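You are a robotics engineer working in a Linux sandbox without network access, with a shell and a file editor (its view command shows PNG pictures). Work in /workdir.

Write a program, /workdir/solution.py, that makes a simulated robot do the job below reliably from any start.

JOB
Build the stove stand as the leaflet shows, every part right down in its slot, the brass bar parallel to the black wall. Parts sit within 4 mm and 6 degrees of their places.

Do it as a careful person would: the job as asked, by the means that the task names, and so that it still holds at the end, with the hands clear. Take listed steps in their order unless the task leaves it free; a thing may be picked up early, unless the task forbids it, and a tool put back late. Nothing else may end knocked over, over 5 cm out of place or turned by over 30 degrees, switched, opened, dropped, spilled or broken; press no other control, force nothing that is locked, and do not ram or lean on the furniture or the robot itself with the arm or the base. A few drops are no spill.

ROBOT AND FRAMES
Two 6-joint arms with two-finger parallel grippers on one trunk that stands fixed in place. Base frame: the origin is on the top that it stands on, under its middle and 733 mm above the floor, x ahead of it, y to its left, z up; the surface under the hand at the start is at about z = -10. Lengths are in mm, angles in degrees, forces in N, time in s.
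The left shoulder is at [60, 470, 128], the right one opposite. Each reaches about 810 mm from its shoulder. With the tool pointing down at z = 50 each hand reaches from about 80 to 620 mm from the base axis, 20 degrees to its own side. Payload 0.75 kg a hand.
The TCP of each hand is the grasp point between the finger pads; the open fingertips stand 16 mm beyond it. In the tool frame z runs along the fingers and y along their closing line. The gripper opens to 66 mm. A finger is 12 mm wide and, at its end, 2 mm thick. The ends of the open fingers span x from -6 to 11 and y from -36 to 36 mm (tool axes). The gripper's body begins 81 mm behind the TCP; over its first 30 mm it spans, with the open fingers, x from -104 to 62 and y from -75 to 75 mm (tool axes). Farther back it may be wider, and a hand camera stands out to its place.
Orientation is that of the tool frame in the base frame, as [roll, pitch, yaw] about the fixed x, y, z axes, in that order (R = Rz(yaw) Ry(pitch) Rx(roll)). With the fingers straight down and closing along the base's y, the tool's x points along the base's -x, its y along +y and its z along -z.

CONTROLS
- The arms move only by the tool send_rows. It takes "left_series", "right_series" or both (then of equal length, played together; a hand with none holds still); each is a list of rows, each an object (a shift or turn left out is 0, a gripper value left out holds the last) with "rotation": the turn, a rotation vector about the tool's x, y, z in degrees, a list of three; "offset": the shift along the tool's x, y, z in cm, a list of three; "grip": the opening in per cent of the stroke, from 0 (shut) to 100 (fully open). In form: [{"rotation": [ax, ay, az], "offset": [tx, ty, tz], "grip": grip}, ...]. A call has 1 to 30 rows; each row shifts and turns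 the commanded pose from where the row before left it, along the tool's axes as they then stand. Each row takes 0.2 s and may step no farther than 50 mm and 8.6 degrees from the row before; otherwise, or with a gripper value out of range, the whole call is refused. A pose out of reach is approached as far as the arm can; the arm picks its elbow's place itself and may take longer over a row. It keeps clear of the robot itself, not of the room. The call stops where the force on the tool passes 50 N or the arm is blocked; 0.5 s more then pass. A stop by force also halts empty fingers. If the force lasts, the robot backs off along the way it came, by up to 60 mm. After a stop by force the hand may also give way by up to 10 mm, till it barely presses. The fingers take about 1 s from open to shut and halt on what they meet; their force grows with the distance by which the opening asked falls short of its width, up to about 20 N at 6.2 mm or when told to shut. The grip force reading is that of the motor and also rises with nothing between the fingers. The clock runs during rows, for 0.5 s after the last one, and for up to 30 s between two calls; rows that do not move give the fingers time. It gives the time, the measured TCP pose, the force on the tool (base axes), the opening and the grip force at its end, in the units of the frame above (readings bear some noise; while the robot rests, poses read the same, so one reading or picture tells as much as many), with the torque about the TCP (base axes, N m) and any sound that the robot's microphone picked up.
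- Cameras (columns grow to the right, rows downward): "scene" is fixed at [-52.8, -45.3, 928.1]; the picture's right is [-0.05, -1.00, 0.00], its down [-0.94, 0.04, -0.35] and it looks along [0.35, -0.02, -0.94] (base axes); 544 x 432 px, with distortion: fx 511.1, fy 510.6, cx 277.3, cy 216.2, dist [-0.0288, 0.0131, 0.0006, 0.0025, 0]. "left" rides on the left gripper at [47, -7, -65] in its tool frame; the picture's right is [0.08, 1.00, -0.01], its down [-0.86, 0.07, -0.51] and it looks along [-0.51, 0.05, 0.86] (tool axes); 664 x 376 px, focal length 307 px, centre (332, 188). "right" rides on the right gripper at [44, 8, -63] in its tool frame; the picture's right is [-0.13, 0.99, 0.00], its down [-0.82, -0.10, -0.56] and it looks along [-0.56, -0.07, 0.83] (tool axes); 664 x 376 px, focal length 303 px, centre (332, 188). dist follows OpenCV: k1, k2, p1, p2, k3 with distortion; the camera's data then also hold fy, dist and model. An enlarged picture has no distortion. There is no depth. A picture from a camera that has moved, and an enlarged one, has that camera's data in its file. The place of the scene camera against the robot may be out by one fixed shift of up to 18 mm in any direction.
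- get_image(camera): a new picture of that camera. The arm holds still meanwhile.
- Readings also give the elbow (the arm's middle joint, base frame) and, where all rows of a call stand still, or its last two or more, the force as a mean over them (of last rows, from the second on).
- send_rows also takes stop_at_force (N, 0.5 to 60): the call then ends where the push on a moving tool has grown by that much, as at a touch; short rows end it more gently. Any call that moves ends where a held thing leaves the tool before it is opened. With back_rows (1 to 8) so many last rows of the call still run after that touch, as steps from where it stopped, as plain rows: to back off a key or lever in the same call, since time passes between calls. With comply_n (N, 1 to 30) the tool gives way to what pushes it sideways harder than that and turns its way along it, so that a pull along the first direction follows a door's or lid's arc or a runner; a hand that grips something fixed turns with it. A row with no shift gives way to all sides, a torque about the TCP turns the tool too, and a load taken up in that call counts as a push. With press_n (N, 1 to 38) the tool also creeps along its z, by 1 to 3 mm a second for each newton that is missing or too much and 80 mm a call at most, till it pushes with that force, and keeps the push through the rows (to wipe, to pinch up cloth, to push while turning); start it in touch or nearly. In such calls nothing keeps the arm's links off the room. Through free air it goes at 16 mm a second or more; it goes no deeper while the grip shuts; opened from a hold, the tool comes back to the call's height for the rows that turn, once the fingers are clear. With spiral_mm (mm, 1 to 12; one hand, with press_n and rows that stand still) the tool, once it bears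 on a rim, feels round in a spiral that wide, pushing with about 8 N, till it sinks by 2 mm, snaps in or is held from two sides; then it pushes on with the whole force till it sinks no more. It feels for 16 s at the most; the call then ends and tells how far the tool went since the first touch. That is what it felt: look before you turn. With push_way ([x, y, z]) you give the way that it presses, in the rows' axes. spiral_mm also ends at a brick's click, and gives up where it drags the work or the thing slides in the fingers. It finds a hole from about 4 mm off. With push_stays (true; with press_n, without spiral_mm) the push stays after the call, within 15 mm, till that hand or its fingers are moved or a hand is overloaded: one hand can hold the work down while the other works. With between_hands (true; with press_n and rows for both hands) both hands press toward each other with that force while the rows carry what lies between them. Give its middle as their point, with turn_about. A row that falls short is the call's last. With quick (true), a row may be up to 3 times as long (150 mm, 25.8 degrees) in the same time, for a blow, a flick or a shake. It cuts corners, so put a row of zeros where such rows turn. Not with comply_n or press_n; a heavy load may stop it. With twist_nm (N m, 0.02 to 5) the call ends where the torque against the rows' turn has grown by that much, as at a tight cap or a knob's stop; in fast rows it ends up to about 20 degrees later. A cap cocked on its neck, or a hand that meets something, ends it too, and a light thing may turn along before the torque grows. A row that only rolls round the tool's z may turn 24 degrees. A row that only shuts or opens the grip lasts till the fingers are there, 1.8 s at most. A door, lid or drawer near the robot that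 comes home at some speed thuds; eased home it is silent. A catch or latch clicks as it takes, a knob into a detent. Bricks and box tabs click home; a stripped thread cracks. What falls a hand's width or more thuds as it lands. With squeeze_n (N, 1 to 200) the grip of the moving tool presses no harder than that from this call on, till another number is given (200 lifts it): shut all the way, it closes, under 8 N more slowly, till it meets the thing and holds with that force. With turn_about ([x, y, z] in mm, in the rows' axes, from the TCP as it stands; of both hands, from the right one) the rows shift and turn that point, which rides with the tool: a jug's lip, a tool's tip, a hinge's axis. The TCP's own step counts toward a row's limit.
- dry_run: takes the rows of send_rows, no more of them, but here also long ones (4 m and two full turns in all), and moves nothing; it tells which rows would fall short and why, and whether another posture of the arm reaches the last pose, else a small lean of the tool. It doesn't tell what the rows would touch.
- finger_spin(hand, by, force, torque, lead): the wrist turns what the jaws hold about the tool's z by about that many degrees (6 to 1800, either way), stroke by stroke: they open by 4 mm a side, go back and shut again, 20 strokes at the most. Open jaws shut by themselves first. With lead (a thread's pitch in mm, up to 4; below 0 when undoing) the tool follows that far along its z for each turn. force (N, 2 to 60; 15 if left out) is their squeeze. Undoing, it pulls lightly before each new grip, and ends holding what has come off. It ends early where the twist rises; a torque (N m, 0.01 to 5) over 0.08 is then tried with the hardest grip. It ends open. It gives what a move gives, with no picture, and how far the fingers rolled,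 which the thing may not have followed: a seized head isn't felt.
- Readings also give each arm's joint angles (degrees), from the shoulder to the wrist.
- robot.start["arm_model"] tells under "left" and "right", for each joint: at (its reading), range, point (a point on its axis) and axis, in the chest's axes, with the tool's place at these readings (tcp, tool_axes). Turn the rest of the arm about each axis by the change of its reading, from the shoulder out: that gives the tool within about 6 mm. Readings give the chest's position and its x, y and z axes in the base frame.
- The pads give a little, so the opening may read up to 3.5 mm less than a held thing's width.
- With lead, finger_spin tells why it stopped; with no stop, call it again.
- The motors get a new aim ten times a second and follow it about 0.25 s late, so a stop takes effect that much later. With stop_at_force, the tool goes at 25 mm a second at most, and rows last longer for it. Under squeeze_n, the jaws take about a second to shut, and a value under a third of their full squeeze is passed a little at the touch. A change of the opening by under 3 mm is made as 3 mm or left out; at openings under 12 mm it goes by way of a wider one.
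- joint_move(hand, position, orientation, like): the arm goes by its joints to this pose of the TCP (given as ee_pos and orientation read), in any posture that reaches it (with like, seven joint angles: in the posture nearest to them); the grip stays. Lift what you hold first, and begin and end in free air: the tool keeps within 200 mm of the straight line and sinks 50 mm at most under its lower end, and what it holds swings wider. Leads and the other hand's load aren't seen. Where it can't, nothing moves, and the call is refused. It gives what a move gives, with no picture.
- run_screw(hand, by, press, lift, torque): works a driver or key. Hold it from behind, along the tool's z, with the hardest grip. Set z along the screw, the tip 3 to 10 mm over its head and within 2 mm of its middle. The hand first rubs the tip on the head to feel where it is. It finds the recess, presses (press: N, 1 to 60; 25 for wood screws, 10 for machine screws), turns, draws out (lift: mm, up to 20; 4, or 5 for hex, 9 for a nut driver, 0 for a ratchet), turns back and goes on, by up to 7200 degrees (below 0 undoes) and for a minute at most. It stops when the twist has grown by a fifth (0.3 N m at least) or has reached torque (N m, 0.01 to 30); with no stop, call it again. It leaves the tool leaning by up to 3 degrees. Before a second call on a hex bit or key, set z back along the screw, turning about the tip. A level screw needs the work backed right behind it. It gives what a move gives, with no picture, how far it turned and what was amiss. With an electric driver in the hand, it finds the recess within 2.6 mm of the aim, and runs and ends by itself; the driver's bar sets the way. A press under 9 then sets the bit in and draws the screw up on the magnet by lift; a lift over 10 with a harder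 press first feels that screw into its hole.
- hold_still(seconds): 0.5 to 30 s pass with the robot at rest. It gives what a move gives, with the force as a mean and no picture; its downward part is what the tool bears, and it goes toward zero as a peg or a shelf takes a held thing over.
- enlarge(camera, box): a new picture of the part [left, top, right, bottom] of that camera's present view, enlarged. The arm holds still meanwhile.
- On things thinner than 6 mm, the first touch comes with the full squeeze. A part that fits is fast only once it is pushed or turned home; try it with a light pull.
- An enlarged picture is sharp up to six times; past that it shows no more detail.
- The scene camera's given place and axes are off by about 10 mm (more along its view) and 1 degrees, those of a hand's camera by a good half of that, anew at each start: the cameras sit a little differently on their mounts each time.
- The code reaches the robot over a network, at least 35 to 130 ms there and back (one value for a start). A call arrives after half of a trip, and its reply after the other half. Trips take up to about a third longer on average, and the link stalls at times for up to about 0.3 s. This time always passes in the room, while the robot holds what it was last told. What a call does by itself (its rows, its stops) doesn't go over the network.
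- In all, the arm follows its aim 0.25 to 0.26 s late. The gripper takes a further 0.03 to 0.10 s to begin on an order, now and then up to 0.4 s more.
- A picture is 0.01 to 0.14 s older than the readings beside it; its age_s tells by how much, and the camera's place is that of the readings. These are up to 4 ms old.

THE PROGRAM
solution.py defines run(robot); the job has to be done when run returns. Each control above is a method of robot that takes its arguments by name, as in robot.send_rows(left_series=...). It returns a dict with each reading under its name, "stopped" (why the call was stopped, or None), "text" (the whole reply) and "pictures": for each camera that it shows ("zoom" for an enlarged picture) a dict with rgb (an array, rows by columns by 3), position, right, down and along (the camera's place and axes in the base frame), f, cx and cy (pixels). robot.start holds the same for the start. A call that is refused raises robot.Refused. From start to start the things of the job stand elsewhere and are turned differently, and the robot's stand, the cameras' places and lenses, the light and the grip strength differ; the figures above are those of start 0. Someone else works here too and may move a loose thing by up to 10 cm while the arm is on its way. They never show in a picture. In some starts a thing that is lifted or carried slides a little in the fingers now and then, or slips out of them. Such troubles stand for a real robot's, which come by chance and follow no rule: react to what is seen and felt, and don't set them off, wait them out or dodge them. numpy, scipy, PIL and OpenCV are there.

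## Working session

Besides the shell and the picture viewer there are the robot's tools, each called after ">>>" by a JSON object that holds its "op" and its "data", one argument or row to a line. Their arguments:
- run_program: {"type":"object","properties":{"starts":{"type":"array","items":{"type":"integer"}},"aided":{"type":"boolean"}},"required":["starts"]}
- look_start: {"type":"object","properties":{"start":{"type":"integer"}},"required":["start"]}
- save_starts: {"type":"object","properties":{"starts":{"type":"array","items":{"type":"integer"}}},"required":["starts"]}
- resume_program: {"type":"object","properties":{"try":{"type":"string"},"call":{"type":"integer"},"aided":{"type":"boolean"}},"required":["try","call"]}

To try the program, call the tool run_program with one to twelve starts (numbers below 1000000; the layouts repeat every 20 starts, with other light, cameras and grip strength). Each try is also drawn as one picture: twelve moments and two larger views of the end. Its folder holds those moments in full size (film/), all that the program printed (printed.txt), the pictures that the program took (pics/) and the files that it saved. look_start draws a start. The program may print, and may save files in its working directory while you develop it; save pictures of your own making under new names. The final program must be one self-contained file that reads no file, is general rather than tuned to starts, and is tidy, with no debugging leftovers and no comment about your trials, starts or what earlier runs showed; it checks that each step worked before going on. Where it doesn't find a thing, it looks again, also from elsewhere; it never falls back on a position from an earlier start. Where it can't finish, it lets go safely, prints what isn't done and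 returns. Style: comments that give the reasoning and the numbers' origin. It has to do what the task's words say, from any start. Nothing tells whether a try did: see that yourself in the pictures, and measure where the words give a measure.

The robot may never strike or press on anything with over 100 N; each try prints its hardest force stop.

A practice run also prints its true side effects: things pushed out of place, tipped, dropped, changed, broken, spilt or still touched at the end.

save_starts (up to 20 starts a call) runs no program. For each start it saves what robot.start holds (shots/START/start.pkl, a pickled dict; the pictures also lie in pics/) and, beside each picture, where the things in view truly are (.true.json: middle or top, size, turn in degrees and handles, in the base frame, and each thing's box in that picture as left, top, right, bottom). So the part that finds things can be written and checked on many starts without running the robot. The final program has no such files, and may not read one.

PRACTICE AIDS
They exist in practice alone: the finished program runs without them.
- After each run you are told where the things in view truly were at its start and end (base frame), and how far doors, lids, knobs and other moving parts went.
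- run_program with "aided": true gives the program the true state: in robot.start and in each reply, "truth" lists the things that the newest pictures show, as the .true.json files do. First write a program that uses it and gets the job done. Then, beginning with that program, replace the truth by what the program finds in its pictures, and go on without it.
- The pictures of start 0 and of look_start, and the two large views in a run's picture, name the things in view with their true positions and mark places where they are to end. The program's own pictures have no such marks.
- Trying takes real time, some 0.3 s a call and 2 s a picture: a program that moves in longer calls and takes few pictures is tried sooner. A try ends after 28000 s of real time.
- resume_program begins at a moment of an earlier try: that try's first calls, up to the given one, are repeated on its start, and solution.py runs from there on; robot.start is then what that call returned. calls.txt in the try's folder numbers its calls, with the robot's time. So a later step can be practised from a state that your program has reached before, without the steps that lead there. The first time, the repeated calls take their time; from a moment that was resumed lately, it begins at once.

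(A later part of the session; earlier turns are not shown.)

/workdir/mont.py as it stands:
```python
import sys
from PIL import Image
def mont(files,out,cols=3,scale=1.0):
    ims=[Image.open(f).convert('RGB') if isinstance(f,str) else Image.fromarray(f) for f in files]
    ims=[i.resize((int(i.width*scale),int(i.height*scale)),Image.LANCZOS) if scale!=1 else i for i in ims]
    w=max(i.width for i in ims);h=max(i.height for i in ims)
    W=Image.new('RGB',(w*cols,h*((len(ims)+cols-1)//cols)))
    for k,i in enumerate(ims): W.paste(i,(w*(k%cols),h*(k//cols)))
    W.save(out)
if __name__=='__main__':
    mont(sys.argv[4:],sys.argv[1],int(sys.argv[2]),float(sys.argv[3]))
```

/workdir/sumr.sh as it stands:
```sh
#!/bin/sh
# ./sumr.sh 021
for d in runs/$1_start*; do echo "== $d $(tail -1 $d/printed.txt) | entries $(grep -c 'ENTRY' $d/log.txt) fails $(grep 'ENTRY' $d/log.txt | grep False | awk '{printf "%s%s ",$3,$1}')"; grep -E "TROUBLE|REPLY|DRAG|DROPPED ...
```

>>> {"op": "run_program", "data": {
  "starts": [120,121,122,123,124,125,126,127,128,129,130,131]
}}

```text
start 120: the program ran to its end; ended at 737 s after 450 calls; force stops 0; side effects: none; picture: runs/031_start120/film.png
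truly, at the start (base frame, mm): cast foot middle [267.0, -64.0, 1.0], turned 10.0 degrees; priming dish middle [171.0, 223.0, -3.0], turned 68.0 degrees; purple burner middle [170.0, 85.0, 6.0], turned 158.0 degrees; grooved post middle [365.0, 221.0, 36.0], turned 96.0 degrees; grooved post middle [369.0, 178.0, 36.0], turned 96.0 degrees; grooved post middle [373.0, 135.0, 36.0], turned -172.0 degrees; grooved post middle [378.0, 91.0, 36.0], turned -82.0 degrees; vented wall middle [348.0, -411.0, 26.0], turned 164.0 degrees; vented wall middle [357.0, -379.0, 26.0], turned 164.0 degrees; vented wall middle [366.0, -347.0, 26.0], turned 164.0 degrees; port wall middle [375.0, -317.0, 26.0], turned 164.0 degrees; brass cross bar middle [394.0, -252.0, 10.0], turned 164.0 degrees; steel cross bar middle [385.0, -284.0, 10.0], turned 164.0 degrees; leaflet middle [538.0, 54.0, 115.0], turned -91.0 degrees; post holder middle [371.0, 156.0, 0.0], turned -84.0 degrees; plate holder middle [371.0, -331.0, -1.0], turned -106.0 degrees
truly, at the end (base frame, mm): cast foot middle [261.0, -42.0, 1.0], turned 19.0 degrees; priming dish middle [261.0, -42.0, 13.0], turned -179.0 degrees; purple burner middle [262.0, -42.0, 23.0], turned 151.0 degrees; grooved post middle [318.0, -70.0, 35.0], turned 109.0 degrees; grooved post middle [232.0, -99.0, 35.0], turned 108.0 degrees; grooved post middle [203.0, -13.0, 35.0], turned -161.0 degrees; grooved post middle [289.0, 16.0, 35.0], turned -71.0 degrees; vented wall middle [245.0, 1.0, 42.0], turned -162.0 degrees; vented wall middle [303.0, -28.0, 42.0], turned -72.0 degrees; vented wall middle [276.0, -85.0, 42.0], turned -161.0 degrees; port wall middle [218.0, -57.0, 42.0], turned -72.0 degrees; brass cross bar middle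 [261.0, -43.0, 72.0], turned -70.0 degrees; steel cross bar middle [261.0, -43.0, 72.0], turned -161.0 degrees; plate holder middle [370.0, -335.0, -1.0], turned -106.0 degrees; post holder middle [363.0, 163.0, 0.0], turned -83.0 degrees
The stand is built.

start 121: the program ran to its end; ended at 980 s after 619 calls; force stops 0; side effects: none; picture: runs/031_start121/film.png
truly, at the start (base frame, mm): cast foot middle [421.0, -88.0, 5.0], turned -92.0 degrees; priming dish middle [223.0, 110.0, 0.0], turned 136.0 degrees; purple burner middle [201.0, 9.0, 12.0], turned 35.0 degrees; grooved post middle [403.0, 249.0, 51.0], turned 97.0 degrees; grooved post middle [410.0, 192.0, 51.0], turned -80.0 degrees; grooved post middle [417.0, 135.0, 51.0], turned -80.0 degrees; grooved post middle [423.0, 78.0, 51.0], turned 97.0 degrees; vented wall middle [257.0, -464.0, 38.0], turned 163.0 degrees; vented wall middle [270.0, -423.0, 38.0], turned 163.0 degrees; vented wall middle [283.0, -381.0, 38.0], turned 163.0 degrees; port wall middle [295.0, -342.0, 38.0], turned 163.0 degrees; brass cross bar middle [321.0, -257.0, 18.0], turned 163.0 degrees; steel cross bar middle [309.0, -298.0, 18.0], turned -17.0 degrees; post holder middle [413.0, 163.0, 4.0], turned -83.0 degrees; plate holder middle [289.0, -360.0, 3.0], turned -107.0 degrees; leaflet middle [693.0, 9.0, 134.0], turned -104.0 degrees
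truly, at the end (base frame, mm): cast foot middle [213.0, -24.0, 5.0], turned -138.0 degrees; priming dish middle [214.0, -25.0, 21.0], turned 173.0 degrees; purple burner middle [214.0, -26.0, 35.0], turned -11.0 degrees; grooved post middle [210.0, -108.0, 50.0], turned -138.0 degrees; grooved post middle [218.0, 60.0, 50.0], turned -48.0 degrees; grooved post middle [130.0, -20.0, 50.0], turned -138.0 degrees; grooved post middle [298.0, -27.0, 50.0], turned 132.0 degrees; vented wall middle [258.0, 16.0, 59.0], turned 133.0 degrees; vented wall middle [175.0, 21.0, 59.0], turned -138.0 degrees; vented wall middle [255.0, -67.0, 59.0], turned -137.0 degrees; port wall middle [171.0, -64.0, 59.0], turned -48.0 degrees; brass cross bar middle [216.0, -23.0, 98.0], turned -48.0 degrees; steel cross bar middle [215.0, -24.0, 98.0], turned 43.0 degrees; plate holder middle [289.0, -361.0, 3.0], turned -107.0 degrees; post holder middle [407.0, 174.0, 4.0], turned -83.0 degrees
The stand is built.

start 122: the program ran to its end; ended at 728 s after 448 calls; force stops 0; side effects: none; picture: runs/031_start122/film.png
truly, at the start (base frame, mm): cast foot middle [270.0, 16.0, 8.0], turned 4.0 degrees; priming dish middle [509.0, 213.0, 4.0], turned -127.0 degrees; purple burner middle [225.0, 238.0, 15.0], turned 58.0 degrees; grooved post middle [392.0, 328.0, 50.0], turned -11.0 degrees; grooved post middle [376.0, 280.0, 50.0], turned 72.0 degrees; grooved post middle [360.0, 231.0, 50.0], turned 72.0 degrees; grooved post middle [345.0, 182.0, 50.0], turned 72.0 degrees; vented wall middle [266.0, -334.0, 38.0], turned -167.0 degrees; vented wall middle [258.0, -297.0, 38.0], turned -167.0 degrees; vented wall middle [249.0, -259.0, 38.0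], turned -167.0 degrees; port wall middle [241.0, -223.0, 38.0], turned -167.0 degrees; brass cross bar middle [223.0, -145.0, 20.0], turned -167.0 degrees; steel cross bar middle [231.0, -183.0, 20.0], turned -167.0 degrees; plate holder middle [245.0, -240.0, 6.0], turned -77.0 degrees; post holder middle [368.0, 255.0, 7.0], turned -108.0 degrees; leaflet middle [575.0, -70.0, 128.0], turned -103.0 degrees
truly, at the end (base frame, mm): cast foot middle [260.0, -5.0, 8.0], turned 9.0 degrees; priming dish middle [260.0, -5.0, 23.0], turned -177.0 degrees; purple burner middle [259.0, -4.0, 35.0], turned 97.0 degrees; grooved post middle [321.0, -49.0, 49.0], turned 99.0 degrees; grooved post middle [216.0, -66.0, 49.0], turned 9.0 degrees; grooved post middle [304.0, 56.0, 49.0], turned 10.0 degrees; grooved post middle [199.0, 40.0, 49.0], turned 9.0 degrees; vented wall middle [252.0, 48.0, 57.0], turned 9.0 degrees; vented wall middle [313.0, 4.0, 57.0], turned 99.0 degrees; vented wall middle [269.0, -57.0, 57.0], turned -171.0 degrees; port wall middle [207.0, -14.0, 57.0], turned -81.0 degrees; brass cross bar middle [261.0, -5.0, 91.0], turned -80.0 degrees; steel cross bar middle [261.0, -5.0, 91.0], turned -169.0 degrees; post holder middle [365.0, 256.0, 7.0], turned -107.0 degrees; plate holder middle [245.0, -240.0, 6.0], turned -77.0 degrees
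The stand is built.

start 123: the program ran to its end; ended at 885 s after 530 calls; force stops 0; side effects: none; picture: runs/031_start123/film.png
truly, at the start (base frame, mm): cast foot middle [225.0, 63.0, 10.0], turned 76.0 degrees; priming dish middle [286.0, 240.0, 6.0], turned -148.0 degrees; purple burner middle [365.0, -65.0, 16.0], turned 161.0 degrees; grooved post middle [442.0, 282.0, 51.0], turned 58.0 degrees; grooved post middle [420.0, 236.0, 51.0], turned 149.0 degrees; grooved post middle [399.0, 190.0, 51.0], turned 65.0 degrees; grooved post middle [377.0, 144.0, 51.0], turned 161.0 degrees; vented wall middle [228.0, -330.0, 39.0], turned 166.0 degrees; vented wall middle [238.0, -292.0, 39.0], turned 166.0 degrees; vented wall middle [247.0, -255.0, 39.0], turned 166.0 degrees; port wall middle [257.0, -218.0, 39.0], turned 166.0 degrees; brass cross bar middle [276.0, -143.0, 21.0], turned 166.0 degrees; steel cross bar middle [267.0, -180.0, 21.0], turned 166.0 degrees; plate holder middle [252.0, -236.0, 8.0], turned -104.0 degrees; post holder middle [409.0, 213.0, 9.0], turned -115.0 degrees; leaflet middle [648.0, 28.0, 136.0], turned -112.0 degrees
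truly, at the end (base frame, mm): cast foot middle [199.0, -9.0, 10.0], turned 81.0 degrees; priming dish middle [199.0, -7.0, 24.0], turned -132.0 degrees; purple burner middle [199.0, -8.0, 36.0], turned -28.0 degrees; grooved post middle [138.0, -52.0, 50.0], turned -10.0 degrees; grooved post middle [242.0, -69.0, 50.0], turned -99.0 degrees; grooved post middle [260.0, 35.0, 50.0], turned -8.0 degrees; grooved post middle [155.0, 52.0, 50.0], turned 80.0 degrees; vented wall middle [207.0, 43.0, 58.0], turned -9.0 degrees; vented wall middle [252.0, -16.0, 58.0], turned -100.0 degrees; vented wall middle [190.0, -61.0, 58.0], turned 171.0 degrees; port wall middle [147.0, 0.0, 57.0], turned -100.0 degrees; brass cross bar middle [296.0, -116.0, 4.0], turned 168.0 degrees; steel cross bar middle [266.0, -182.0, 21.0], turned 166.0 degrees; plate holder middle [252.0, -238.0, 8.0], turned -104.0 degrees; post holder middle [407.0, 215.0, 9.0], turned -115.0 degrees
Not done: the fingers missed the brass bar.
Parts still to be fitted: brass bar, steel bar

start 124: the program ran to its end; ended at 812 s after 478 calls; force stops 0; side effects: none; picture: runs/031_start124/film.png
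truly, at the start (base frame, mm): cast foot middle [233.0, 3.0, 3.0], turned -176.0 degrees; priming dish middle [430.0, 11.0, -1.0], turned -2.0 degrees; purple burner middle [227.0, 182.0, 8.0], turned -29.0 degrees; grooved post middle [328.0, 344.0, 41.0], turned 101.0 degrees; grooved post middle [337.0, 298.0, 41.0], turned 101.0 degrees; grooved post middle [346.0, 252.0, 41.0], turned -169.0 degrees; grooved post middle [354.0, 206.0, 41.0], turned 101.0 degrees; vented wall middle [246.0, -305.0, 30.0], turned 148.0 degrees; vented wall middle [264.0, -274.0, 30.0], turned 148.0 degrees; vented wall middle [283.0, -244.0, 30.0], turned -31.0 degrees; port wall middle [301.0, -215.0, 30.0], turned 148.0 degrees; brass cross bar middle [340.0, -153.0, 13.0], turned 148.0 degrees; steel cross bar middle [321.0, -183.0, 13.0], turned 148.0 degrees; post holder middle [341.0, 275.0, 2.0], turned -79.0 degrees; plate holder middle [293.0, -229.0, 1.0], turned -122.0 degrees; leaflet middle [579.0, -78.0, 124.0], turned -100.0 degrees
truly, at the end (base frame, mm): cast foot middle [233.0, 3.0, 3.0], turned -176.0 degrees; priming dish middle [233.0, 3.0, 16.0], turned 90.0 degrees; purple burner middle [234.0, 3.0, 27.0], turned -25.0 degrees; grooved post middle [188.0, -49.0, 40.0], turned 4.0 degrees; grooved post middle [182.0, 49.0, 40.0], turned 93.0 degrees; grooved post middle [279.0, 55.0, 40.0], turned -176.0 degrees; grooved post middle [285.0, -43.0, 40.0], turned 93.0 degrees; vented wall middle [230.0, 51.0, 47.0], turned 4.0 degrees; vented wall middle [283.0, 5.0, 47.0], turned -86.0 degrees; vented wall middle [237.0, -46.0, 47.0], turned 4.0 degrees; port wall middle [184.0, -1.0, 47.0], turned -86.0 degrees; brass cross bar middle [233.0, 3.0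, 79.0], turned -86.0 degrees; steel cross bar middle [233.0, 3.0, 79.0], turned -176.0 degrees; post holder middle [340.0, 278.0, 2.0], turned -80.0 degrees; plate holder middle [288.0, -234.0, 1.0], turned -122.0 degrees
The stand is built.

start 125: the program ran to its end; ended at 783 s after 465 calls; force stops 0; side effects: none; picture: runs/031_start125/film.png
truly, at the start (base frame, mm): cast foot middle [185.0, 61.0, 8.0], turned -69.0 degrees; priming dish middle [164.0, 254.0, 4.0], turned 169.0 degrees; purple burner middle [355.0, 39.0, 13.0], turned -81.0 degrees; grooved post middle [377.0, 327.0, 47.0], turned 77.0 degrees; grooved post middle [366.0, 280.0, 47.0], turned 77.0 degrees; grooved post middle [355.0, 233.0, 47.0], turned 77.0 degrees; grooved post middle [344.0, 186.0, 47.0], turned 161.0 degrees; vented wall middle [267.0, -311.0, 36.0], turned 166.0 degrees; vented wall middle [276.0, -276.0, 36.0], turned 166.0 degrees; vented wall middle [285.0, -240.0, 36.0], turned 166.0 degrees; port wall middle [294.0, -205.0, 36.0], turned 166.0 degrees; brass cross bar middle [312.0, -134.0, 18.0], turned 166.0 degrees; steel cross bar middle [303.0, -169.0, 18.0], turned 166.0 degrees; plate holder middle [289.0, -222.0, 6.0], turned -104.0 degrees; post holder middle [360.0, 257.0, 7.0], turned -103.0 degrees; leaflet middle [586.0, 136.0, 125.0], turned -93.0 degrees
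truly, at the end (base frame, mm): cast foot middle [174.0, 30.0, 8.0], turned -65.0 degrees; priming dish middle [174.0, 30.0, 21.0], turned 167.0 degrees; purple burner middle [173.0, 30.0, 33.0], turned -86.0 degrees; grooved post middle [149.0, -37.0, 46.0], turned 25.0 degrees; grooved post middle [241.0, 5.0, 46.0], turned 24.0 degrees; grooved post middle [107.0, 55.0, 46.0], turned 24.0 degrees; grooved post middle [199.0, 96.0, 46.0], turned 115.0 degrees; vented wall middle [153.0, 75.0, 53.0], turned -156.0 degrees; vented wall middle [220.0, 51.0, 53.0], turned 115.0 degrees; vented wall middle [195.0, -15.0, 53.0], turned -155.0 degrees; port wall middle [128.0, 9.0, 53.0], turned -66.0 degrees; brass cross bar middle [174.0, 30.0, 86.0], turned -65.0 degrees; steel cross bar middle [174.0, 30.0, 86.0], turned -155.0 degrees; post holder middle [358.0, 259.0, 7.0], turned -104.0 degrees; plate holder middle [289.0, -224.0, 6.0], turned -104.0 degrees
The stand is built.

start 126: the program ran to its end; ended at 721 s after 436 calls; force stops 0; side effects: none; picture: runs/031_start126/film.png
truly, at the start (base frame, mm): cast foot middle [276.0, 18.0, 5.0], turned 22.0 degrees; priming dish middle [388.0, 102.0, 1.0], turned 10.0 degrees; purple burner middle [150.0, 275.0, 11.0], turned -116.0 degrees; grooved post middle [348.0, 326.0, 46.0], turned 104.0 degrees; grooved post middle [360.0, 277.0, 46.0], turned 104.0 degrees; grooved post middle [373.0, 228.0, 46.0], turned 104.0 degrees; grooved post middle [385.0, 178.0, 46.0], turned -161.0 degrees; vented wall middle [414.0, -363.0, 34.0], turned -143.0 degrees; vented wall middle [391.0, -331.0, 34.0], turned -143.0 degrees; vented wall middle [368.0, -300.0, 34.0], turned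 -143.0 degrees; port wall middle [345.0, -269.0, 34.0], turned -143.0 degrees; brass cross bar middle [299.0, -207.0, 16.0], turned -143.0 degrees; steel cross bar middle [322.0, -238.0, 16.0], turned -143.0 degrees; post holder middle [366.0, 252.0, 4.0], turned -76.0 degrees; plate holder middle [356.0, -285.0, 3.0], turned -53.0 degrees; leaflet middle [699.0, -8.0, 140.0], turned -77.0 degrees
truly, at the end (base frame, mm): cast foot middle [276.0, 18.0, 5.0], turned 22.0 degrees; priming dish middle [275.0, 18.0, 19.0], turned 69.0 degrees; purple burner middle [274.0, 18.0, 31.0], turned -123.0 degrees; grooved post middle [304.0, 87.0, 45.0], turned 22.0 degrees; grooved post middle [206.0, 46.0, 45.0], turned 112.0 degrees; grooved post middle [247.0, -52.0, 45.0], turned 112.0 degrees; grooved post middle [344.0, -11.0, 45.0], turned -157.0 degrees; vented wall middle [295.0, -32.0, 53.0], turned -157.0 degrees; vented wall middle [255.0, 66.0, 53.0], turned 22.0 degrees; vented wall middle [324.0, 38.0, 53.0], turned 112.0 degrees; port wall middle [226.0, -3.0, 53.0], turned -67.0 degrees; brass cross bar middle [275.0, 17.0, 87.0], turned -68.0 degrees; steel cross bar middle [274.0, 17.0, 87.0], turned -157.0 degrees; plate holder middle [353.0, -293.0, 3.0], turned -53.0 degrees; post holder middle [356.0, 257.0, 4.0], turned -76.0 degrees
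The stand is built.

start 127: the program ran to its end; ended at 752 s after 444 calls; force stops 0; side effects: none; picture: runs/031_start127/film.png
truly, at the start (base frame, mm): cast foot middle [193.0, -54.0, 11.0], turned -167.0 degrees; priming dish middle [317.0, 187.0, 6.0], turned -123.0 degrees; purple burner middle [576.0, 395.0, 17.0], turned -70.0 degrees; grooved post middle [452.0, 181.0, 54.0], turned 104.0 degrees; grooved post middle [470.0, 130.0, 54.0], turned 110.0 degrees; grooved post middle [489.0, 80.0, 54.0], turned -63.0 degrees; grooved post middle [508.0, 29.0, 54.0], turned 110.0 degrees; vented wall middle [425.0, -332.0, 42.0], turned 5.0 degrees; vented wall middle [421.0, -291.0, 42.0], turned -174.0 degrees; vented wall middle [417.0, -250.0, 42.0], turned -174.0 degrees; port wall middle [413.0, -209.0, 42.0], turned -174.0 degrees; brass cross bar middle [405.0, -128.0, 22.0], turned -174.0 degrees; steel cross bar middle [409.0, -168.0, 22.0], turned 6.0 degrees; post holder middle [480.0, 105.0, 9.0], turned -70.0 degrees; plate holder middle [415.0, -230.0, 8.0], turned -84.0 degrees; leaflet middle [673.0, -62.0, 131.0], turned -100.0 degrees
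truly, at the end (base frame, mm): cast foot middle [193.0, -54.0, 11.0], turned -167.0 degrees; priming dish middle [193.0, -54.0, 26.0], turned -171.0 degrees; purple burner middle [192.0, -54.0, 39.0], turned -150.0 degrees; grooved post middle [260.0, -96.0, 53.0], turned 103.0 degrees; grooved post middle [151.0, -122.0, 53.0], turned 103.0 degrees; grooved post middle [235.0, 13.0, 53.0], turned -166.0 degrees; grooved post middle [125.0, -12.0, 53.0], turned 13.0 degrees; vented wall middle [180.0, 0.0, 61.0], turned 13.0 degrees; vented wall middle [247.0, -40.0, 61.0], turned -77.0 degrees; vented wall middle [206.0, -109.0, 61.0], turned -167.0 degrees; port wall middle [138.0, -66.0, 61.0], turned -76.0 degrees; brass cross bar middle [194.0, -53.0, 98.0], turned -77.0 degrees; steel cross bar middle [193.0, -52.0, 98.0], turned 13.0 degrees; plate holder middle [414.0, -232.0, 8.0], turned -84.0 degrees
The stand is built.

start 128: the program ran to its end; ended at 829 s after 512 calls; force stops 0; side effects: none; picture: runs/031_start128/film.png
truly, at the start (base frame, mm): cast foot middle [340.0, 83.0, 9.0], turned 101.0 degrees; priming dish middle [214.0, 203.0, 6.0], turned -167.0 degrees; purple burner middle [253.0, 351.0, 14.0], turned 162.0 degrees; grooved post middle [427.0, 334.0, 45.0], turned 78.0 degrees; grooved post middle [417.0, 291.0, 45.0], turned 78.0 degrees; grooved post middle [408.0, 248.0, 45.0], turned 78.0 degrees; grooved post middle [399.0, 204.0, 45.0], turned 78.0 degrees; vented wall middle [383.0, -238.0, 35.0], turned -178.0 degrees; vented wall middle [382.0, -204.0, 35.0], turned -178.0 degrees; vented wall middle [381.0, -170.0, 35.0], turned -178.0 degrees; port wall middle [380.0, -138.0, 35.0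], turned -178.0 degrees; brass cross bar middle [377.0, -70.0, 19.0], turned -178.0 degrees; steel cross bar middle [378.0, -103.0, 19.0], turned -178.0 degrees; post holder middle [413.0, 269.0, 8.0], turned -102.0 degrees; plate holder middle [380.0, -154.0, 7.0], turned -88.0 degrees; leaflet middle [595.0, 59.0, 116.0], turned -80.0 degrees
truly, at the end (base frame, mm): cast foot middle [300.0, 14.0, 9.0], turned 102.0 degrees; priming dish middle [301.0, 14.0, 21.0], turned -150.0 degrees; purple burner middle [301.0, 15.0, 32.0], turned 146.0 degrees; grooved post middle [355.0, -22.0, 44.0], turned 12.0 degrees; grooved post middle [265.0, -41.0, 44.0], turned 12.0 degrees; grooved post middle [335.0, 68.0, 44.0], turned 12.0 degrees; grooved post middle [246.0, 49.0, 44.0], turned 12.0 degrees; vented wall middle [290.0, 59.0, 51.0], turned 12.0 degrees; vented wall middle [345.0, 23.0, 51.0], turned 102.0 degrees; vented wall middle [310.0, -32.0, 51.0], turned -168.0 degrees; port wall middle [255.0, 4.0, 51.0], turned -78.0 degrees; brass cross bar middle [300.0, 13.0, 81.0], turned 102.0 degrees; steel cross bar middle [300.0, 13.0, 81.0], turned 12.0 degrees; post holder middle [409.0, 272.0, 8.0], turned -102.0 degrees; plate holder middle [378.0, -166.0, 7.0], turned -88.0 degrees
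The stand is built.

start 129: the program ran to its end; ended at 744 s after 443 calls; force stops 0; side effects: none; picture: runs/031_start129/film.png
truly, at the start (base frame, mm): cast foot middle [213.0, -1.0, 11.0], turned -172.0 degrees; priming dish middle [361.0, -5.0, 7.0], turned -85.0 degrees; purple burner middle [267.0, 259.0, 16.0], turned -93.0 degrees; grooved post middle [398.0, 334.0, 48.0], turned 87.0 degrees; grooved post middle [396.0, 288.0, 48.0], turned 87.0 degrees; grooved post middle [394.0, 242.0, 48.0], turned 87.0 degrees; grooved post middle [391.0, 196.0, 48.0], turned 87.0 degrees; vented wall middle [306.0, -318.0, 37.0], turned -168.0 degrees; vented wall middle [298.0, -283.0, 37.0], turned -168.0 degrees; vented wall middle [291.0, -249.0, 37.0], turned -168.0 degrees; port wall middle [284.0, -217.0, 37.0], turned -168.0 degrees; brass cross bar middle [269.0, -147.0, 21.0], turned -168.0 degrees; steel cross bar middle [276.0, -181.0, 21.0], turned -168.0 degrees; post holder middle [395.0, 265.0, 10.0], turned -93.0 degrees; plate holder middle [287.0, -232.0, 9.0], turned -78.0 degrees; leaflet middle [558.0, -17.0, 130.0], turned -95.0 degrees
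truly, at the end (base frame, mm): cast foot middle [213.0, -1.0, 11.0], turned -172.0 degrees; priming dish middle [213.0, 0.0, 24.0], turned -110.0 degrees; purple burner middle [214.0, 1.0, 35.0], turned -115.0 degrees; grooved post middle [267.0, -41.0, 47.0], turned 8.0 degrees; grooved post middle [173.0, -55.0, 47.0], turned 9.0 degrees; grooved post middle [253.0, 54.0, 47.0], turned 9.0 degrees; grooved post middle [159.0, 40.0, 47.0], turned 8.0 degrees; vented wall middle [205.0, 46.0, 54.0], turned 8.0 degrees; vented wall middle [261.0, 6.0, 54.0], turned -81.0 degrees; vented wall middle [220.0, -49.0, 54.0], turned -172.0 degrees; port wall middle [165.0, -8.0, 54.0], turned -82.0 degrees; brass cross bar middle [212.0, -2.0, 85.0], turned -81.0 degrees; steel cross bar middle [212.0, -2.0, 85.0], turned -171.0 degrees; post holder middle [395.0, 265.0, 10.0], turned -93.0 degrees; plate holder middle [287.0, -236.0, 9.0], turned -78.0 degrees
The stand is built.

start 130: the program ran to its end; ended at 712 s after 437 calls; force stops 0; side effects: none; picture: runs/031_start130/film.png
truly, at the start (base frame, mm): cast foot middle [285.0, -26.0, 6.0], turned -69.0 degrees; priming dish middle [157.0, 220.0, 2.0], turned 36.0 degrees; purple burner middle [120.0, 23.0, 11.0], turned 19.0 degrees; grooved post middle [367.0, 311.0, 42.0], turned 79.0 degrees; grooved post middle [362.0, 267.0, 42.0], turned 83.0 degrees; grooved post middle [357.0, 223.0, 42.0], turned 83.0 degrees; grooved post middle [351.0, 178.0, 42.0], turned 83.0 degrees; vented wall middle [144.0, -344.0, 32.0], turned -179.0 degrees; vented wall middle [143.0, -311.0, 32.0], turned -179.0 degrees; vented wall middle [142.0, -277.0, 32.0], turned -179.0 degrees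; port wall middle [141.0, -244.0, 32.0], turned -179.0 degrees; brass cross bar middle [140.0, -175.0, 15.0], turned -179.0 degrees; steel cross bar middle [140.0, -209.0, 15.0], turned -179.0 degrees; post holder middle [359.0, 245.0, 5.0], turned -97.0 degrees; leaflet middle [512.0, -115.0, 118.0], turned -101.0 degrees; plate holder middle [142.0, -260.0, 4.0], turned -89.0 degrees
truly, at the end (base frame, mm): cast foot middle [285.0, -26.0, 6.0], turned -69.0 degrees; priming dish middle [285.0, -27.0, 18.0], turned 62.0 degrees; purple burner middle [286.0, -26.0, 29.0], turned 5.0 degrees; grooved post middle [345.0, -53.0, 41.0], turned 21.0 degrees; grooved post middle [258.0, -86.0, 41.0], turned 21.0 degrees; grooved post middle [311.0, 34.0, 41.0], turned 21.0 degrees; grooved post middle [224.0, 0.0, 41.0], turned 21.0 degrees; vented wall middle [301.0, -70.0, 48.0], turned -158.0 degrees; vented wall middle [268.0, 17.0, 48.0], turned 22.0 degrees; vented wall middle [328.0, -10.0, 48.0], turned 112.0 degrees; port wall middle [241.0, -44.0, 48.0], turned -68.0 degrees; brass cross bar middle [285.0, -26.0, 78.0], turned -69.0 degrees; steel cross bar middle [285.0, -26.0, 78.0], turned -159.0 degrees; post holder middle [354.0, 247.0, 5.0], turned -96.0 degrees; plate holder middle [142.0, -258.0, 4.0], turned -88.0 degrees
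The stand is built.

start 131: the program ran to its end; ended at 833 s after 501 calls; force stops 0; side effects: none; picture: runs/031_start131/film.png
truly, at the start (base frame, mm): cast foot middle [439.0, -70.0, 3.0], turned -114.0 degrees; priming dish middle [205.0, 181.0, -1.0], turned -153.0 degrees; purple burner middle [465.0, 371.0, 9.0], turned 177.0 degrees; grooved post middle [569.0, 194.0, 44.0], turned 152.0 degrees; grooved post middle [543.0, 151.0, 44.0], turned -31.0 degrees; grooved post middle [517.0, 108.0, 44.0], turned 59.0 degrees; grooved post middle [491.0, 66.0, 44.0], turned -28.0 degrees; vented wall middle [399.0, -416.0, 32.0], turned -175.0 degrees; vented wall middle [395.0, -378.0, 32.0], turned -176.0 degrees; vented wall middle [392.0, -340.0, 32.0], turned -175.0 degrees; port wall middle [389.0, -304.0, 32.0], turned -175.0 degrees; brass cross bar middle [383.0, -226.0, 14.0], turned -175.0 degrees; steel cross bar middle [386.0, -264.0, 14.0], turned -175.0 degrees; plate holder middle [391.0, -321.0, 1.0], turned -85.0 degrees
truly, at the end (base frame, mm): cast foot middle [306.0, -37.0, 3.0], turned -150.0 degrees; priming dish middle [306.0, -38.0, 17.0], turned -23.0 degrees; purple burner middle [307.0, -39.0, 29.0], turned -64.0 degrees; grooved post middle [286.0, -108.0, 43.0], turned 120.0 degrees; grooved post middle [377.0, -56.0, 43.0], turned -60.0 degrees; grooved post middle [235.0, -17.0, 43.0], turned 30.0 degrees; grooved post middle [325.0, 34.0, 43.0], turned -60.0 degrees; vented wall middle [351.0, -11.0, 50.0], turned 120.0 degrees; vented wall middle [280.0, 8.0, 50.0], turned 30.0 degrees; vented wall middle [333.0, -82.0, 50.0], turned -150.0 degrees; port wall middle [260.0, -63.0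, 50.0], turned -60.0 degrees; brass cross bar middle [307.0, -37.0, 84.0], turned -59.0 degrees; steel cross bar middle [307.0, -37.0, 84.0], turned -150.0 degrees; plate holder middle [391.0, -322.0, 1.0], turned -85.0 degrees
The stand is built.
```

```bash
cd /workdir && ./sumr.sh 031; for d in 031_start123 026_start89 026_start82; do echo == $d; grep -B14 -m1 "TROUBLE" runs/$d/log.txt | cut -c1-200; done
```

```text
== runs/031_start120 The stand is built. | entries 12 fails 
[138] DRAG 9.3 -12 24.04 left [45.21 45.21 11.3 ] [-2.25 21.33  0.   -0.01 -0.    9.49]
== runs/031_start121 The stand is built. | entries 17 fails 
[133] DRAG 138.68 13.1 440.8 right [-59.27  59.27  14.82] [-169.55   29.68   -0.26   -0.03    0.07   26.96]
[152] DRAG 71.8 13.23 399.54 left [-59.27 -59.27  14.82] [-104.22   77.52   -0.37    0.23    0.09  -47.07]
[172] DRAG 49.57 -7.52 390.59 left [-59.27 -59.27  14.82] [-144.57   35.38   -0.52    0.12   -0.11  -39.89]
[191] DRAG 33.16 -9.9 391.51 left [-59.27 -59.27  14.82] [-75.84 -13.66   0.12  -0.03   0.01 -15.98]
[560] TROUBLE the brass bar doesn't go in
== runs/031_start122 The stand is built. | entries 12 fails 
[131] DRAG 18.34 -12 40.67 right [-52.97 -52.97  13.24] [-13.66 -24.91  -0.08  -0.01  -0.01   3.74]
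== runs/031_start123 Parts still to be fitted: brass bar, steel bar | entries 11 fails 
[142] DRAG 76.43 -11.52 31.26 right [-52.38  52.38  13.09] [-77.35  18.73  -0.16  -0.04  -0.04  16.34]
[444] REPLY 756.2 stopped in row 6 (right hand): the held thing left the tool; the commanded pose is now the measured one []
[445] TROUBLE stopped in row 6 (right hand): the held thing left the tool
[467] TROUBLE the fingers missed the brass bar
[481] TROUBLE the fingers missed the brass bar
[495] TROUBLE the fingers missed the brass bar
[509] TROUBLE the fingers missed the brass bar
[523] TROUBLE the fingers missed the brass bar
== runs/031_start124 The stand is built. | entries 13 fails post[242] 
[430] REPLY 723.3 stopped in row 7 (right hand): the held thing left the tool; the commanded pose is now the measured one []
[431] TROUBLE stopped in row 7 (right hand): the held thing left the tool
== runs/031_start125 The stand is built. | entries 12 fails 
[131] DRAG 21.3 -12 33.78 right [-50.01 -50.01  12.5 ] [-24.97 -30.88   0.15   0.01   0.     1.98]
== runs/031_start126 The stand is built. | entries 12 fails 
== runs/031_start127 The stand is built. | entries 12 fails 
== runs/031_start128 The stand is built. | entries 13 fails 
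[135] DRAG 83.28 8.39 36.38 right [-45.81 -45.81  11.45] [-54.24 -58.73  -0.27  -0.    -0.     1.34]
[306] TROUBLE the red wall isn't right down in its place
== runs/031_start129 The stand is built. | entries 12 fails 
== runs/031_start130 The stand is built. | entries 12 fails 
== runs/031_start131 The stand is built. | entries 11 fails 
[102] REPLY 203.1 stopped in row 8 (left hand): the held thing left the tool; the commanded pose is now the measured one []
[103] TROUBLE stopped in row 8 (left hand): the held thing left the tool
[147] DRAG 117.83 -8.93 331.8 left [-51.62  51.62  12.91] [-15.96 169.36  -1.04  -0.02  -0.2  -32.33]
[167] DRAG 59.59 -12 332.36 left [-51.62  51.62  12.91] [-41.62  95.65  -0.35   0.05  -0.03 -13.7 ]
== 031_start123
[433]     foot [ 0.14 -1.71  1.78 -0.11 -0.2  -0.24] sup 0.88 439
[433]     black wall [-0.82  0.11  0.44 -0.05  0.53 -0.96] sup 0.84 238
[433] seated? black wall [-0.49  0.14  0.44] [-0.05  0.53 -0.96]
[433] CHECKPOINT 10 735.2
[433] seated? brass bar [-122.38  -99.18  -71.81] [ 2.08  1.48 84.79]
[433] PLAN brass bar right 0.27 -0.0
[434] route right 150 22 30
[435] watch 1.98 1.91
[437]     plate holder [ 0.66  0.34  0.5   0.34  0.36 -0.18] sup 0.98 125
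[438]     brass bar [-0.48  0.9   0.7   2.47 -0.02  0.06] sup 1.0 125
[441] at [-1.05 -0.09 -1.81 -0.02  0.08 -0.08]
[442] shut [-0.92 -0.33 -1.3  -0.02  0.08 -0.08] 1.6 2.52
[443] route right 150 22 30
[444] REPLY 756.2 stopped in row 6 (right hand): the held thing left the tool; the commanded pose is now the measured one []
[445] TROUBLE stopped in row 6 (right hand): the held thing left the tool
== 026_start89
[386]     foot [ 0.76  0.47 -2.09 -0.2  -0.16 -0.46] sup 0.87 434
[386]     black wall [-0.99 -0.28  0.11 -1.4   0.32 -0.35] sup 0.88 319
[386] seated? black wall [-0.8   0.51  0.1 ] [-1.4   0.32 -0.35]
[386] CHECKPOINT 10 606.4
[386] seated? brass bar [-158.07  -35.68  -70.05] [ -2.93   2.75 -86.66]
[386] PLAN brass bar right 0.35 -0.0
[387] route right 150 22 30
[388] watch 1.95 1.93
[390]     plate holder [ 1.55 -1.53  2.15 -0.09  1.83 -0.02] sup 0.96 158
[391]     brass bar [-0.03 -0.99  0.64 -2.98 -0.06  0.02] sup 0.99 161
[395] at [-0.77 -0.89 -1.1  -0.19  0.27 -0.21]
[396] shut [-1.42 -1.26 -0.48 -0.1   0.05 -0.4 ] 1.2 2.29
[397] route right 150 22 30
[398] REPLY 628.5 stopped in row 7 (right hand): the held thing left the tool; the commanded pose is now the measured one []
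[399] TROUBLE stopped in row 7 (right hand): the held thing left the tool
== 026_start82
[391]     foot [ 0.25 -0.35  0.53 -0.3  -0.01 -0.26] sup 0.77 347
[392]     foot [ 0.1  -0.64 -0.5  -0.05 -0.26 -0.19] sup 0.92 458
[392]     black wall [-0.91  0.23 -0.04 -0.91  0.23  0.02] sup 0.85 261
[392] seated? black wall [-0.77  0.8  -0.04] [-0.91  0.23  0.02]
[392] CHECKPOINT 10 616.0
[392] seated? brass bar [-135.73   54.11  -69.75] [ -0.18   0.42 -83.69]
[392] PLAN brass bar right 0.31 -0.0
[393] route right 150 17.36 30
[394] watch 1.94 1.94
[396]     plate holder [-0.47  0.03 -0.08  0.01 -0.29 -0.11] sup 0.95 182
[397]     brass bar [-0.83  0.42 -0.36  0.63  0.01  0.02] sup 0.99 180
[400] at [-0.99 -0.37 -1.21 -0.07 -0.01 -0.09]
[401] shut [-0.35 -0.64  0.08  0.21  0.13 -0.09] 1.9 2.54
[402] REPLY 633.8 stopped in row 7 (right hand): the held thing left the tool; the commanded pose is now the measured one []
[403] TROUBLE stopped in row 7 (right hand): the held thing left the tool
```

View /workdir/runs/031_start123/film.png

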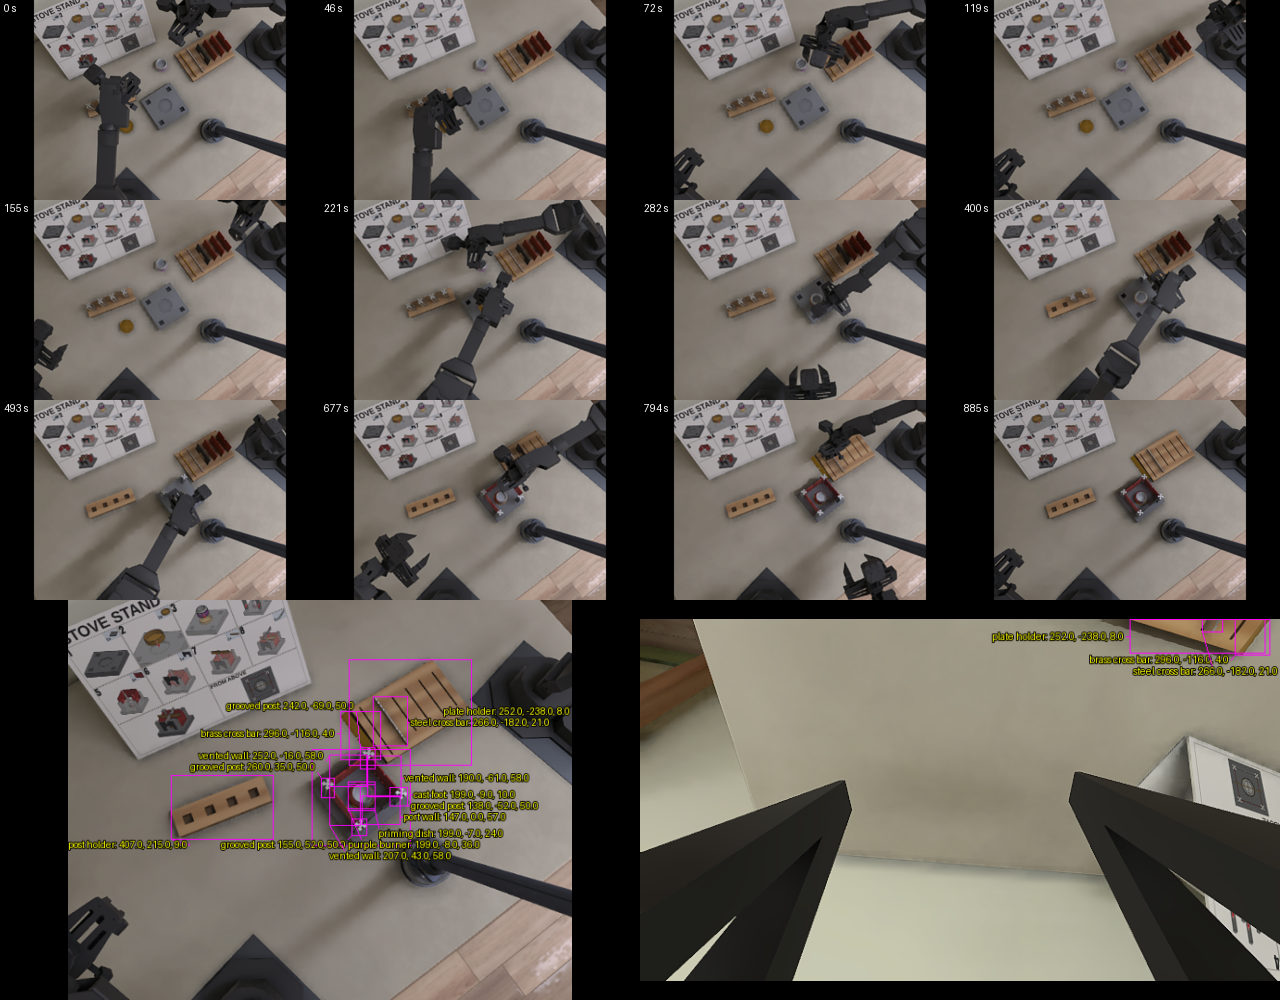

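```bash
cd /workdir && grep -B8 -A12 -m1 "TROUBLE" runs/031_start124/log.txt | cut -c1-150; grep -A12 -m1 "TROUBLE" runs/031_start123/log.txt | cut -c1-150; ls runs/031_start123/ov | awk -F_ '$1>445 && $1<462'; ls runs/027_start6[34]/drop* runs/027_start70/drop*; python3 - <<'E'
import glob,os
for d,lo,hi in (('runs/031_start123',445,460),('runs/026_start89',400,413)):
    en=[int(l.split()[0]) for l in open(d+'/calls.txt') if 'enlarge' in l]
    fs=sorted(glob.glob(d+'/pics/*_zoom.png'),key=lambda p:int(os.path.basename(p).split('_')[0]))
    print(len(en),len(fs),[f for c,f in zip(en,fs) if lo<c<hi])
E
```

```text
[419] PLAN steel bar right 0.11 -0.0
[420] route right 150 22 30
[422] watch 1.98 1.88
[424]     plate holder [-1.61 -0.35 -0.46 -0.18 -0.11 -0.21] sup 0.97 83
[425]     steel bar [-0.78 -0.14  1.07 -0.9  -0.06  0.23] sup 0.94 110
[428] at [-1.78  1.51 -1.34 -0.31 -0.04 -0.47]
[429] shut [-1.45  0.92  0.14 -0.04 -0.05 -0.18] 1.4 2.33
[430] REPLY 723.3 stopped in row 7 (right hand): the held thing left the tool; the commanded pose is now the measured one []
[431] TROUBLE stopped in row 7 (right hand): the held thing left the tool
[438] route right 0 22 30
[440]     plate holder [-2.94  2.79  1.3  -0.47  0.26  0.34] sup 1.0 294
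[440] route right 0 22 30
[442]     plate holder [-2.4   3.4   2.41  0.37 -0.26  0.45] sup 0.86 261
[442] route right 0 22 30
[444]     plate holder [-3.31  1.63 -0.03 -0.09 -0.09  0.36] sup 1.0 260
[444]     steel bar [ 3.43  0.98 -1.65  2.63 -0.65 -0.38] sup 0.93 460
[444]     steel bar [-0.7  -1.41 -1.88  5.15  0.63 -0.1 ] sup 0.75 546
[444] seated? steel bar [  78.46 -196.12  -67.34] [  3.61  -1.97 -35.93]
[444] PLAN steel bar right 0.11 -0.0
[445] route right 0 22 30
[446] watch 1.98 1.88
[445] TROUBLE stopped in row 6 (right hand): the held thing left the tool
[452] route right 0 22 30
[454]     plate holder [-2.29  0.53 -0.09 -0.32  0.17 -0.31] sup 0.99 239
[454] route right 0 22 30
[456]     plate holder [-1.58  0.95  0.01 -0.28  0.19 -0.23] sup 0.98 240
[456] route right 0 22 30
[458]     plate holder [-2.47  0.18 -0.3  -0.5   0.04 -0.21] sup 0.82 254
[458]     brass bar [ -0.51   2.98 -11.59  11.86  -0.14   0.24] sup 0.92 418
[458]     brass bar [-0.57 -0.54 -0.61 22.24 -0.44  0.09] sup 0.71 416
[458] seated? brass bar [125.81  97.81 -64.64] [17.74 16.4  83.53]
[458] PLAN brass bar right 0.05 -0.0
[459] route right 0 16.59 30
[460] watch 1.98 1.91
0454_plate_holder0.jpg
0456_plate_holder0.jpg
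0458_brass_bar0.jpg
0458_brass_bar1.jpg
0458_brass_bar2.jpg
0458_plate_holder0.jpg
runs/027_start63/drop180.pkl
runs/027_start63/drop180.png
runs/027_start64/drop165.pkl
runs/027_start64/drop165.png
runs/027_start64/drop192.pkl
runs/027_start64/drop192.png
runs/027_start70/drop148.pkl
runs/027_start70/drop148.png
runs/027_start70/drop176.pkl
runs/027_start70/drop176.png
153 153 ['runs/031_start123/pics/502_zoom.png', 'runs/031_start123/pics/504_zoom.png', 'runs/031_start123/pics/506_zoom.png']
139 139 ['runs/026_start89/pics/454_zoom.png', 'runs/026_start89/pics/456_zoom.png', 'runs/026_start89/pics/458_zoom.png']
```

```bash
cd /workdir && python3 mont.py /tmp/m1.png 3 0.8 runs/031_start123/pics/50[246]_zoom.png runs/026_start89/pics/45[468]_zoom.png runs/027_start63/drop180.png runs/027_start64/drop192.png runs/027_start70/drop176.png
```

```text
(no output)
```

View /tmp/m1.png

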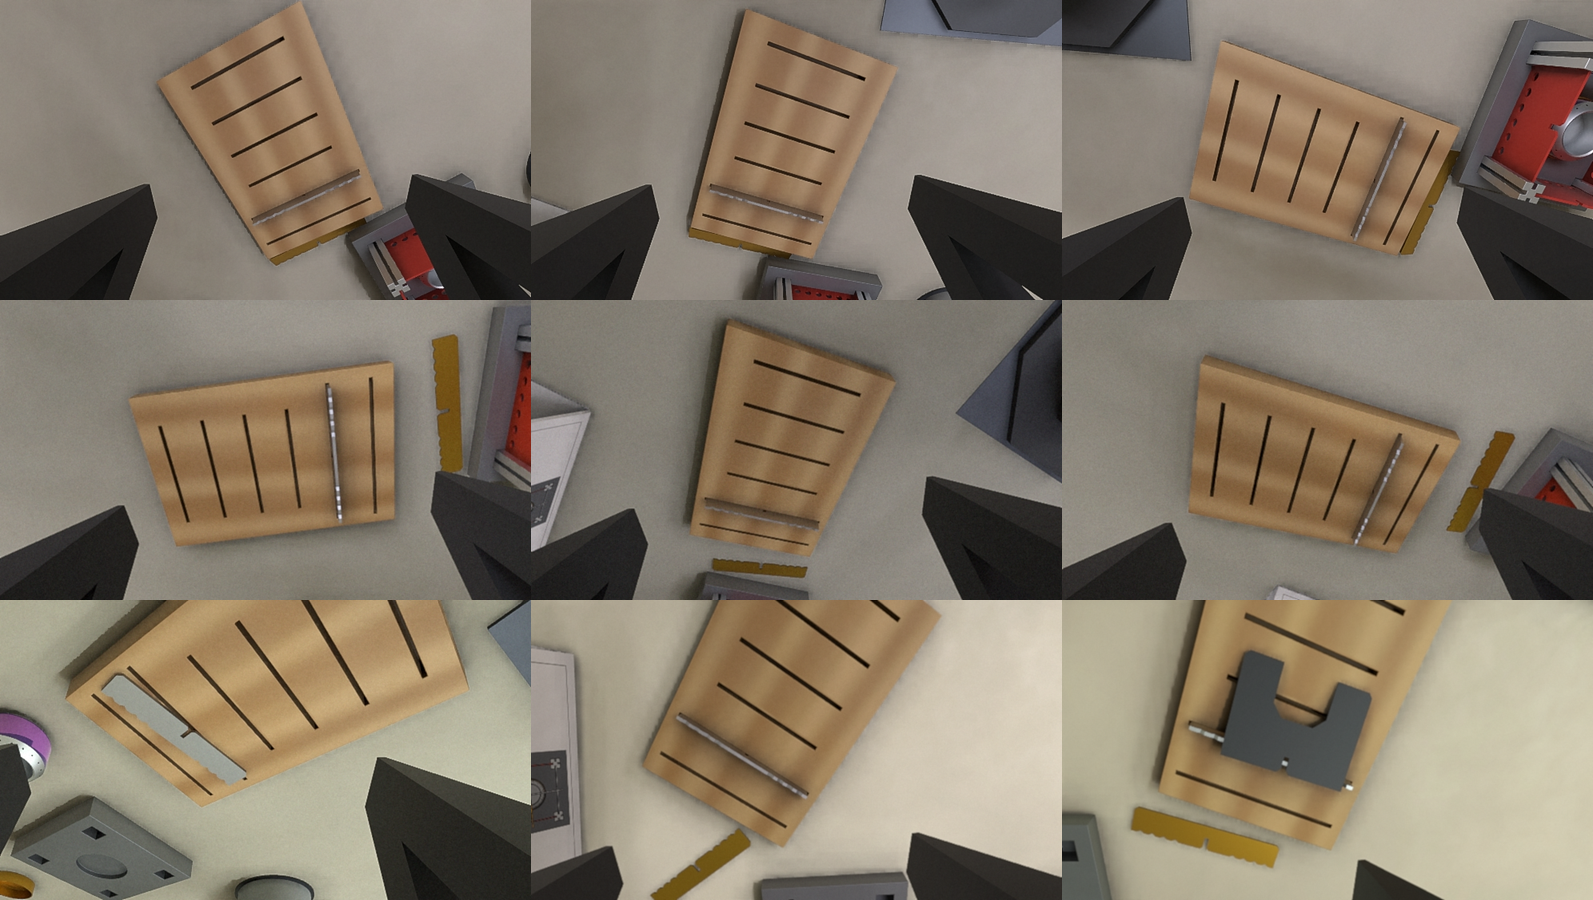

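```bash
cd /workdir && cat dev/grips.py; python3 dev/grips.py 026 028 030 031 | cut -c1-160; grep -H "left the tool" runs/0*_start*/log.txt | grep REPLY | cut -c1-110
```

```text
import sys,glob,re,numpy as np
num=lambda s:np.array(re.findall(r'-?\d+\.?\d*(?:e[-+]?\d+)?',s),float)
for r in sys.argv[1:]:
  for f in sorted(glob.glob(f'/workdir/runs/{r}_*/log.txt')):
    n=f.split('/')[-2][9:];seen=0
    for l in open(f):
        c=l.split()[0]
        if 'PLAN' in l: seen=0
        if ' grip ' in l:
            v=num(l.split(']',1)[1])[:6]
            if not seen and (abs(v[2])>6 or abs(v[0])>5 or abs(v[4])>4): print(n,c,'slide',l.split()[2],v.round(1));seen=1
        if 'seated?' in l:
            v=num(l.split(']',1)[1])
            if 2.8<np.linalg.norm(v[:3])<30: print(n,l.strip())
        if 'home?' in l:
            v=num(l.split(']',1)[1])
            if v[0]<max(.42,v[1]-.15): print(n,l.strip())
80 [103] home? 0.68 0.86
81 [466] slide wall [ 4.4  0.1  6.3  0.4 -0.5  0.6]
83 [366] seated? red wall [-3.46 -0.93  0.09] [ 0.52 -0.47  0.32]
83 [370] seated? red wall [-3.46 -0.93  0.09] [ 0.52 -0.47  0.32]
87 [320] slide wall [ 5.6  0.1  5.1  0.2 -1.1  0.2]
87 [351] slide wall [-0.6  0.   9.6  0.5  0.4  0.4]
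87 [397] home? 0.66 0.85
88 [410] home? 0.58 0.86
89 [244] slide post [ 0.   0.2 11.2  0.7 -0.7 -0.3]
91 [98] slide dish [-3.5  0.9 -1.  -0.2  4.  -0.1]
91 [122] home? 0.49 0.89
93 [340] slide wall [-0.2  0.5 -8.7  0.4  0.4  0.4]
93 [465] slide bar [-3.6 -0.   6.6 -0.2 -1.   0.2]
100 [294] slide wall [ 0.2 -0.4 22.5 -0.3 -0.4  0.4]
101 [400] slide wall [-5.3  0.3 -0.3  0.4  0.4 -0. ]
107 [429] seated? brass bar [-4.41 -0.16  0.09] [-0.15 -0.09  0.09]
107 [433] seated? brass bar [-4.41 -0.16  0.09] [-0.15 -0.09  0.09]
113 [232] slide post [ 4.6  0.2 18.3 -0.7 -0.2 -0.1]
114 [510] slide bar [ 2.6 -0.   0.9 -0.1 -5.5  0.4]
115 [299] home? 0.75 0.91
115 [397] home? 0.56 0.8
115 [397] seated? black wall [-3.52 -1.15  1.64] [ 0.45 -0.31  0.39]
116 [438] slide wall [ 5.1  0.1 -3.2  0.1 -0.2 -0.3]
117 [398] slide wall [ 2.1 -0.4  7.8  0.5 -1.   0.6]
117 [408] home? 0.64 0.8
121 [496] home? 0.38 0.91
121 [496] seated? brass bar [-1.04 -1.65  5.56] [-2.78  7.16  1.41]
121 [500] slide bar [ 0.5  0.1  0.5  0.4  5.8 -0. ]
121 [515] home? 0.33 0.91
121 [515] seated? brass bar [-0.71 -0.94  5.88] [-1.75  6.99  1.35]
121 [532] home? 0.3 0.9
121 [532] seated? brass bar [-2.62 -1.44  5.56] [-2.02  6.09  1.34]
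121 [550] home? 0.41 0.77
121 [550] seated? brass bar [-2.84  2.27  1.42] [-1.28  2.76  0.07]
121 [566] slide bar [-3.2  0.1  2.5  0.7 29.6 -0.1]
127 [310] home? 0.61 0.78
128 [227] slide post [ 8.7  0.  24.   0.  -9.3  1.2]
128 [306] seated? red wall [3.69 0.97 0.04] [-0.26 -0.22 -0.15]
128 [310] seated? red wall [3.69 0.97 0.04] [-0.26 -0.22 -0.15]
128 [329] slide wall [-5.1 -0.  -2.5 -0.1 -0.3 -0.2]
runs/019_start52/log.txt:[195] REPLY stopped in row 6 (left hand): the held thing left the tool; the commanded
runs/021_start72/log.txt:[158] REPLY 270.3 stopped in row 7 (left hand): the held thing left the tool; the com
runs/025_start70/log.txt:[91] REPLY 174.7 stopped in row 5 (left hand): the held thing left the tool; the comm
runs/026_start82/log.txt:[402] REPLY 633.8 stopped in row 7 (right hand): the held thing left the tool; the co
runs/026_start89/log.txt:[398] REPLY 628.5 stopped in row 7 (right hand): the held thing left the tool; the co
runs/031_start123/log.txt:[444] REPLY 756.2 stopped in row 6 (right hand): the held thing left the tool; the c
runs/031_start124/log.txt:[430] REPLY 723.3 stopped in row 7 (right hand): the held thing left the tool; the c
runs/031_start131/log.txt:[102] REPLY 203.1 stopped in row 8 (left hand): the held thing left the tool; the co
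```

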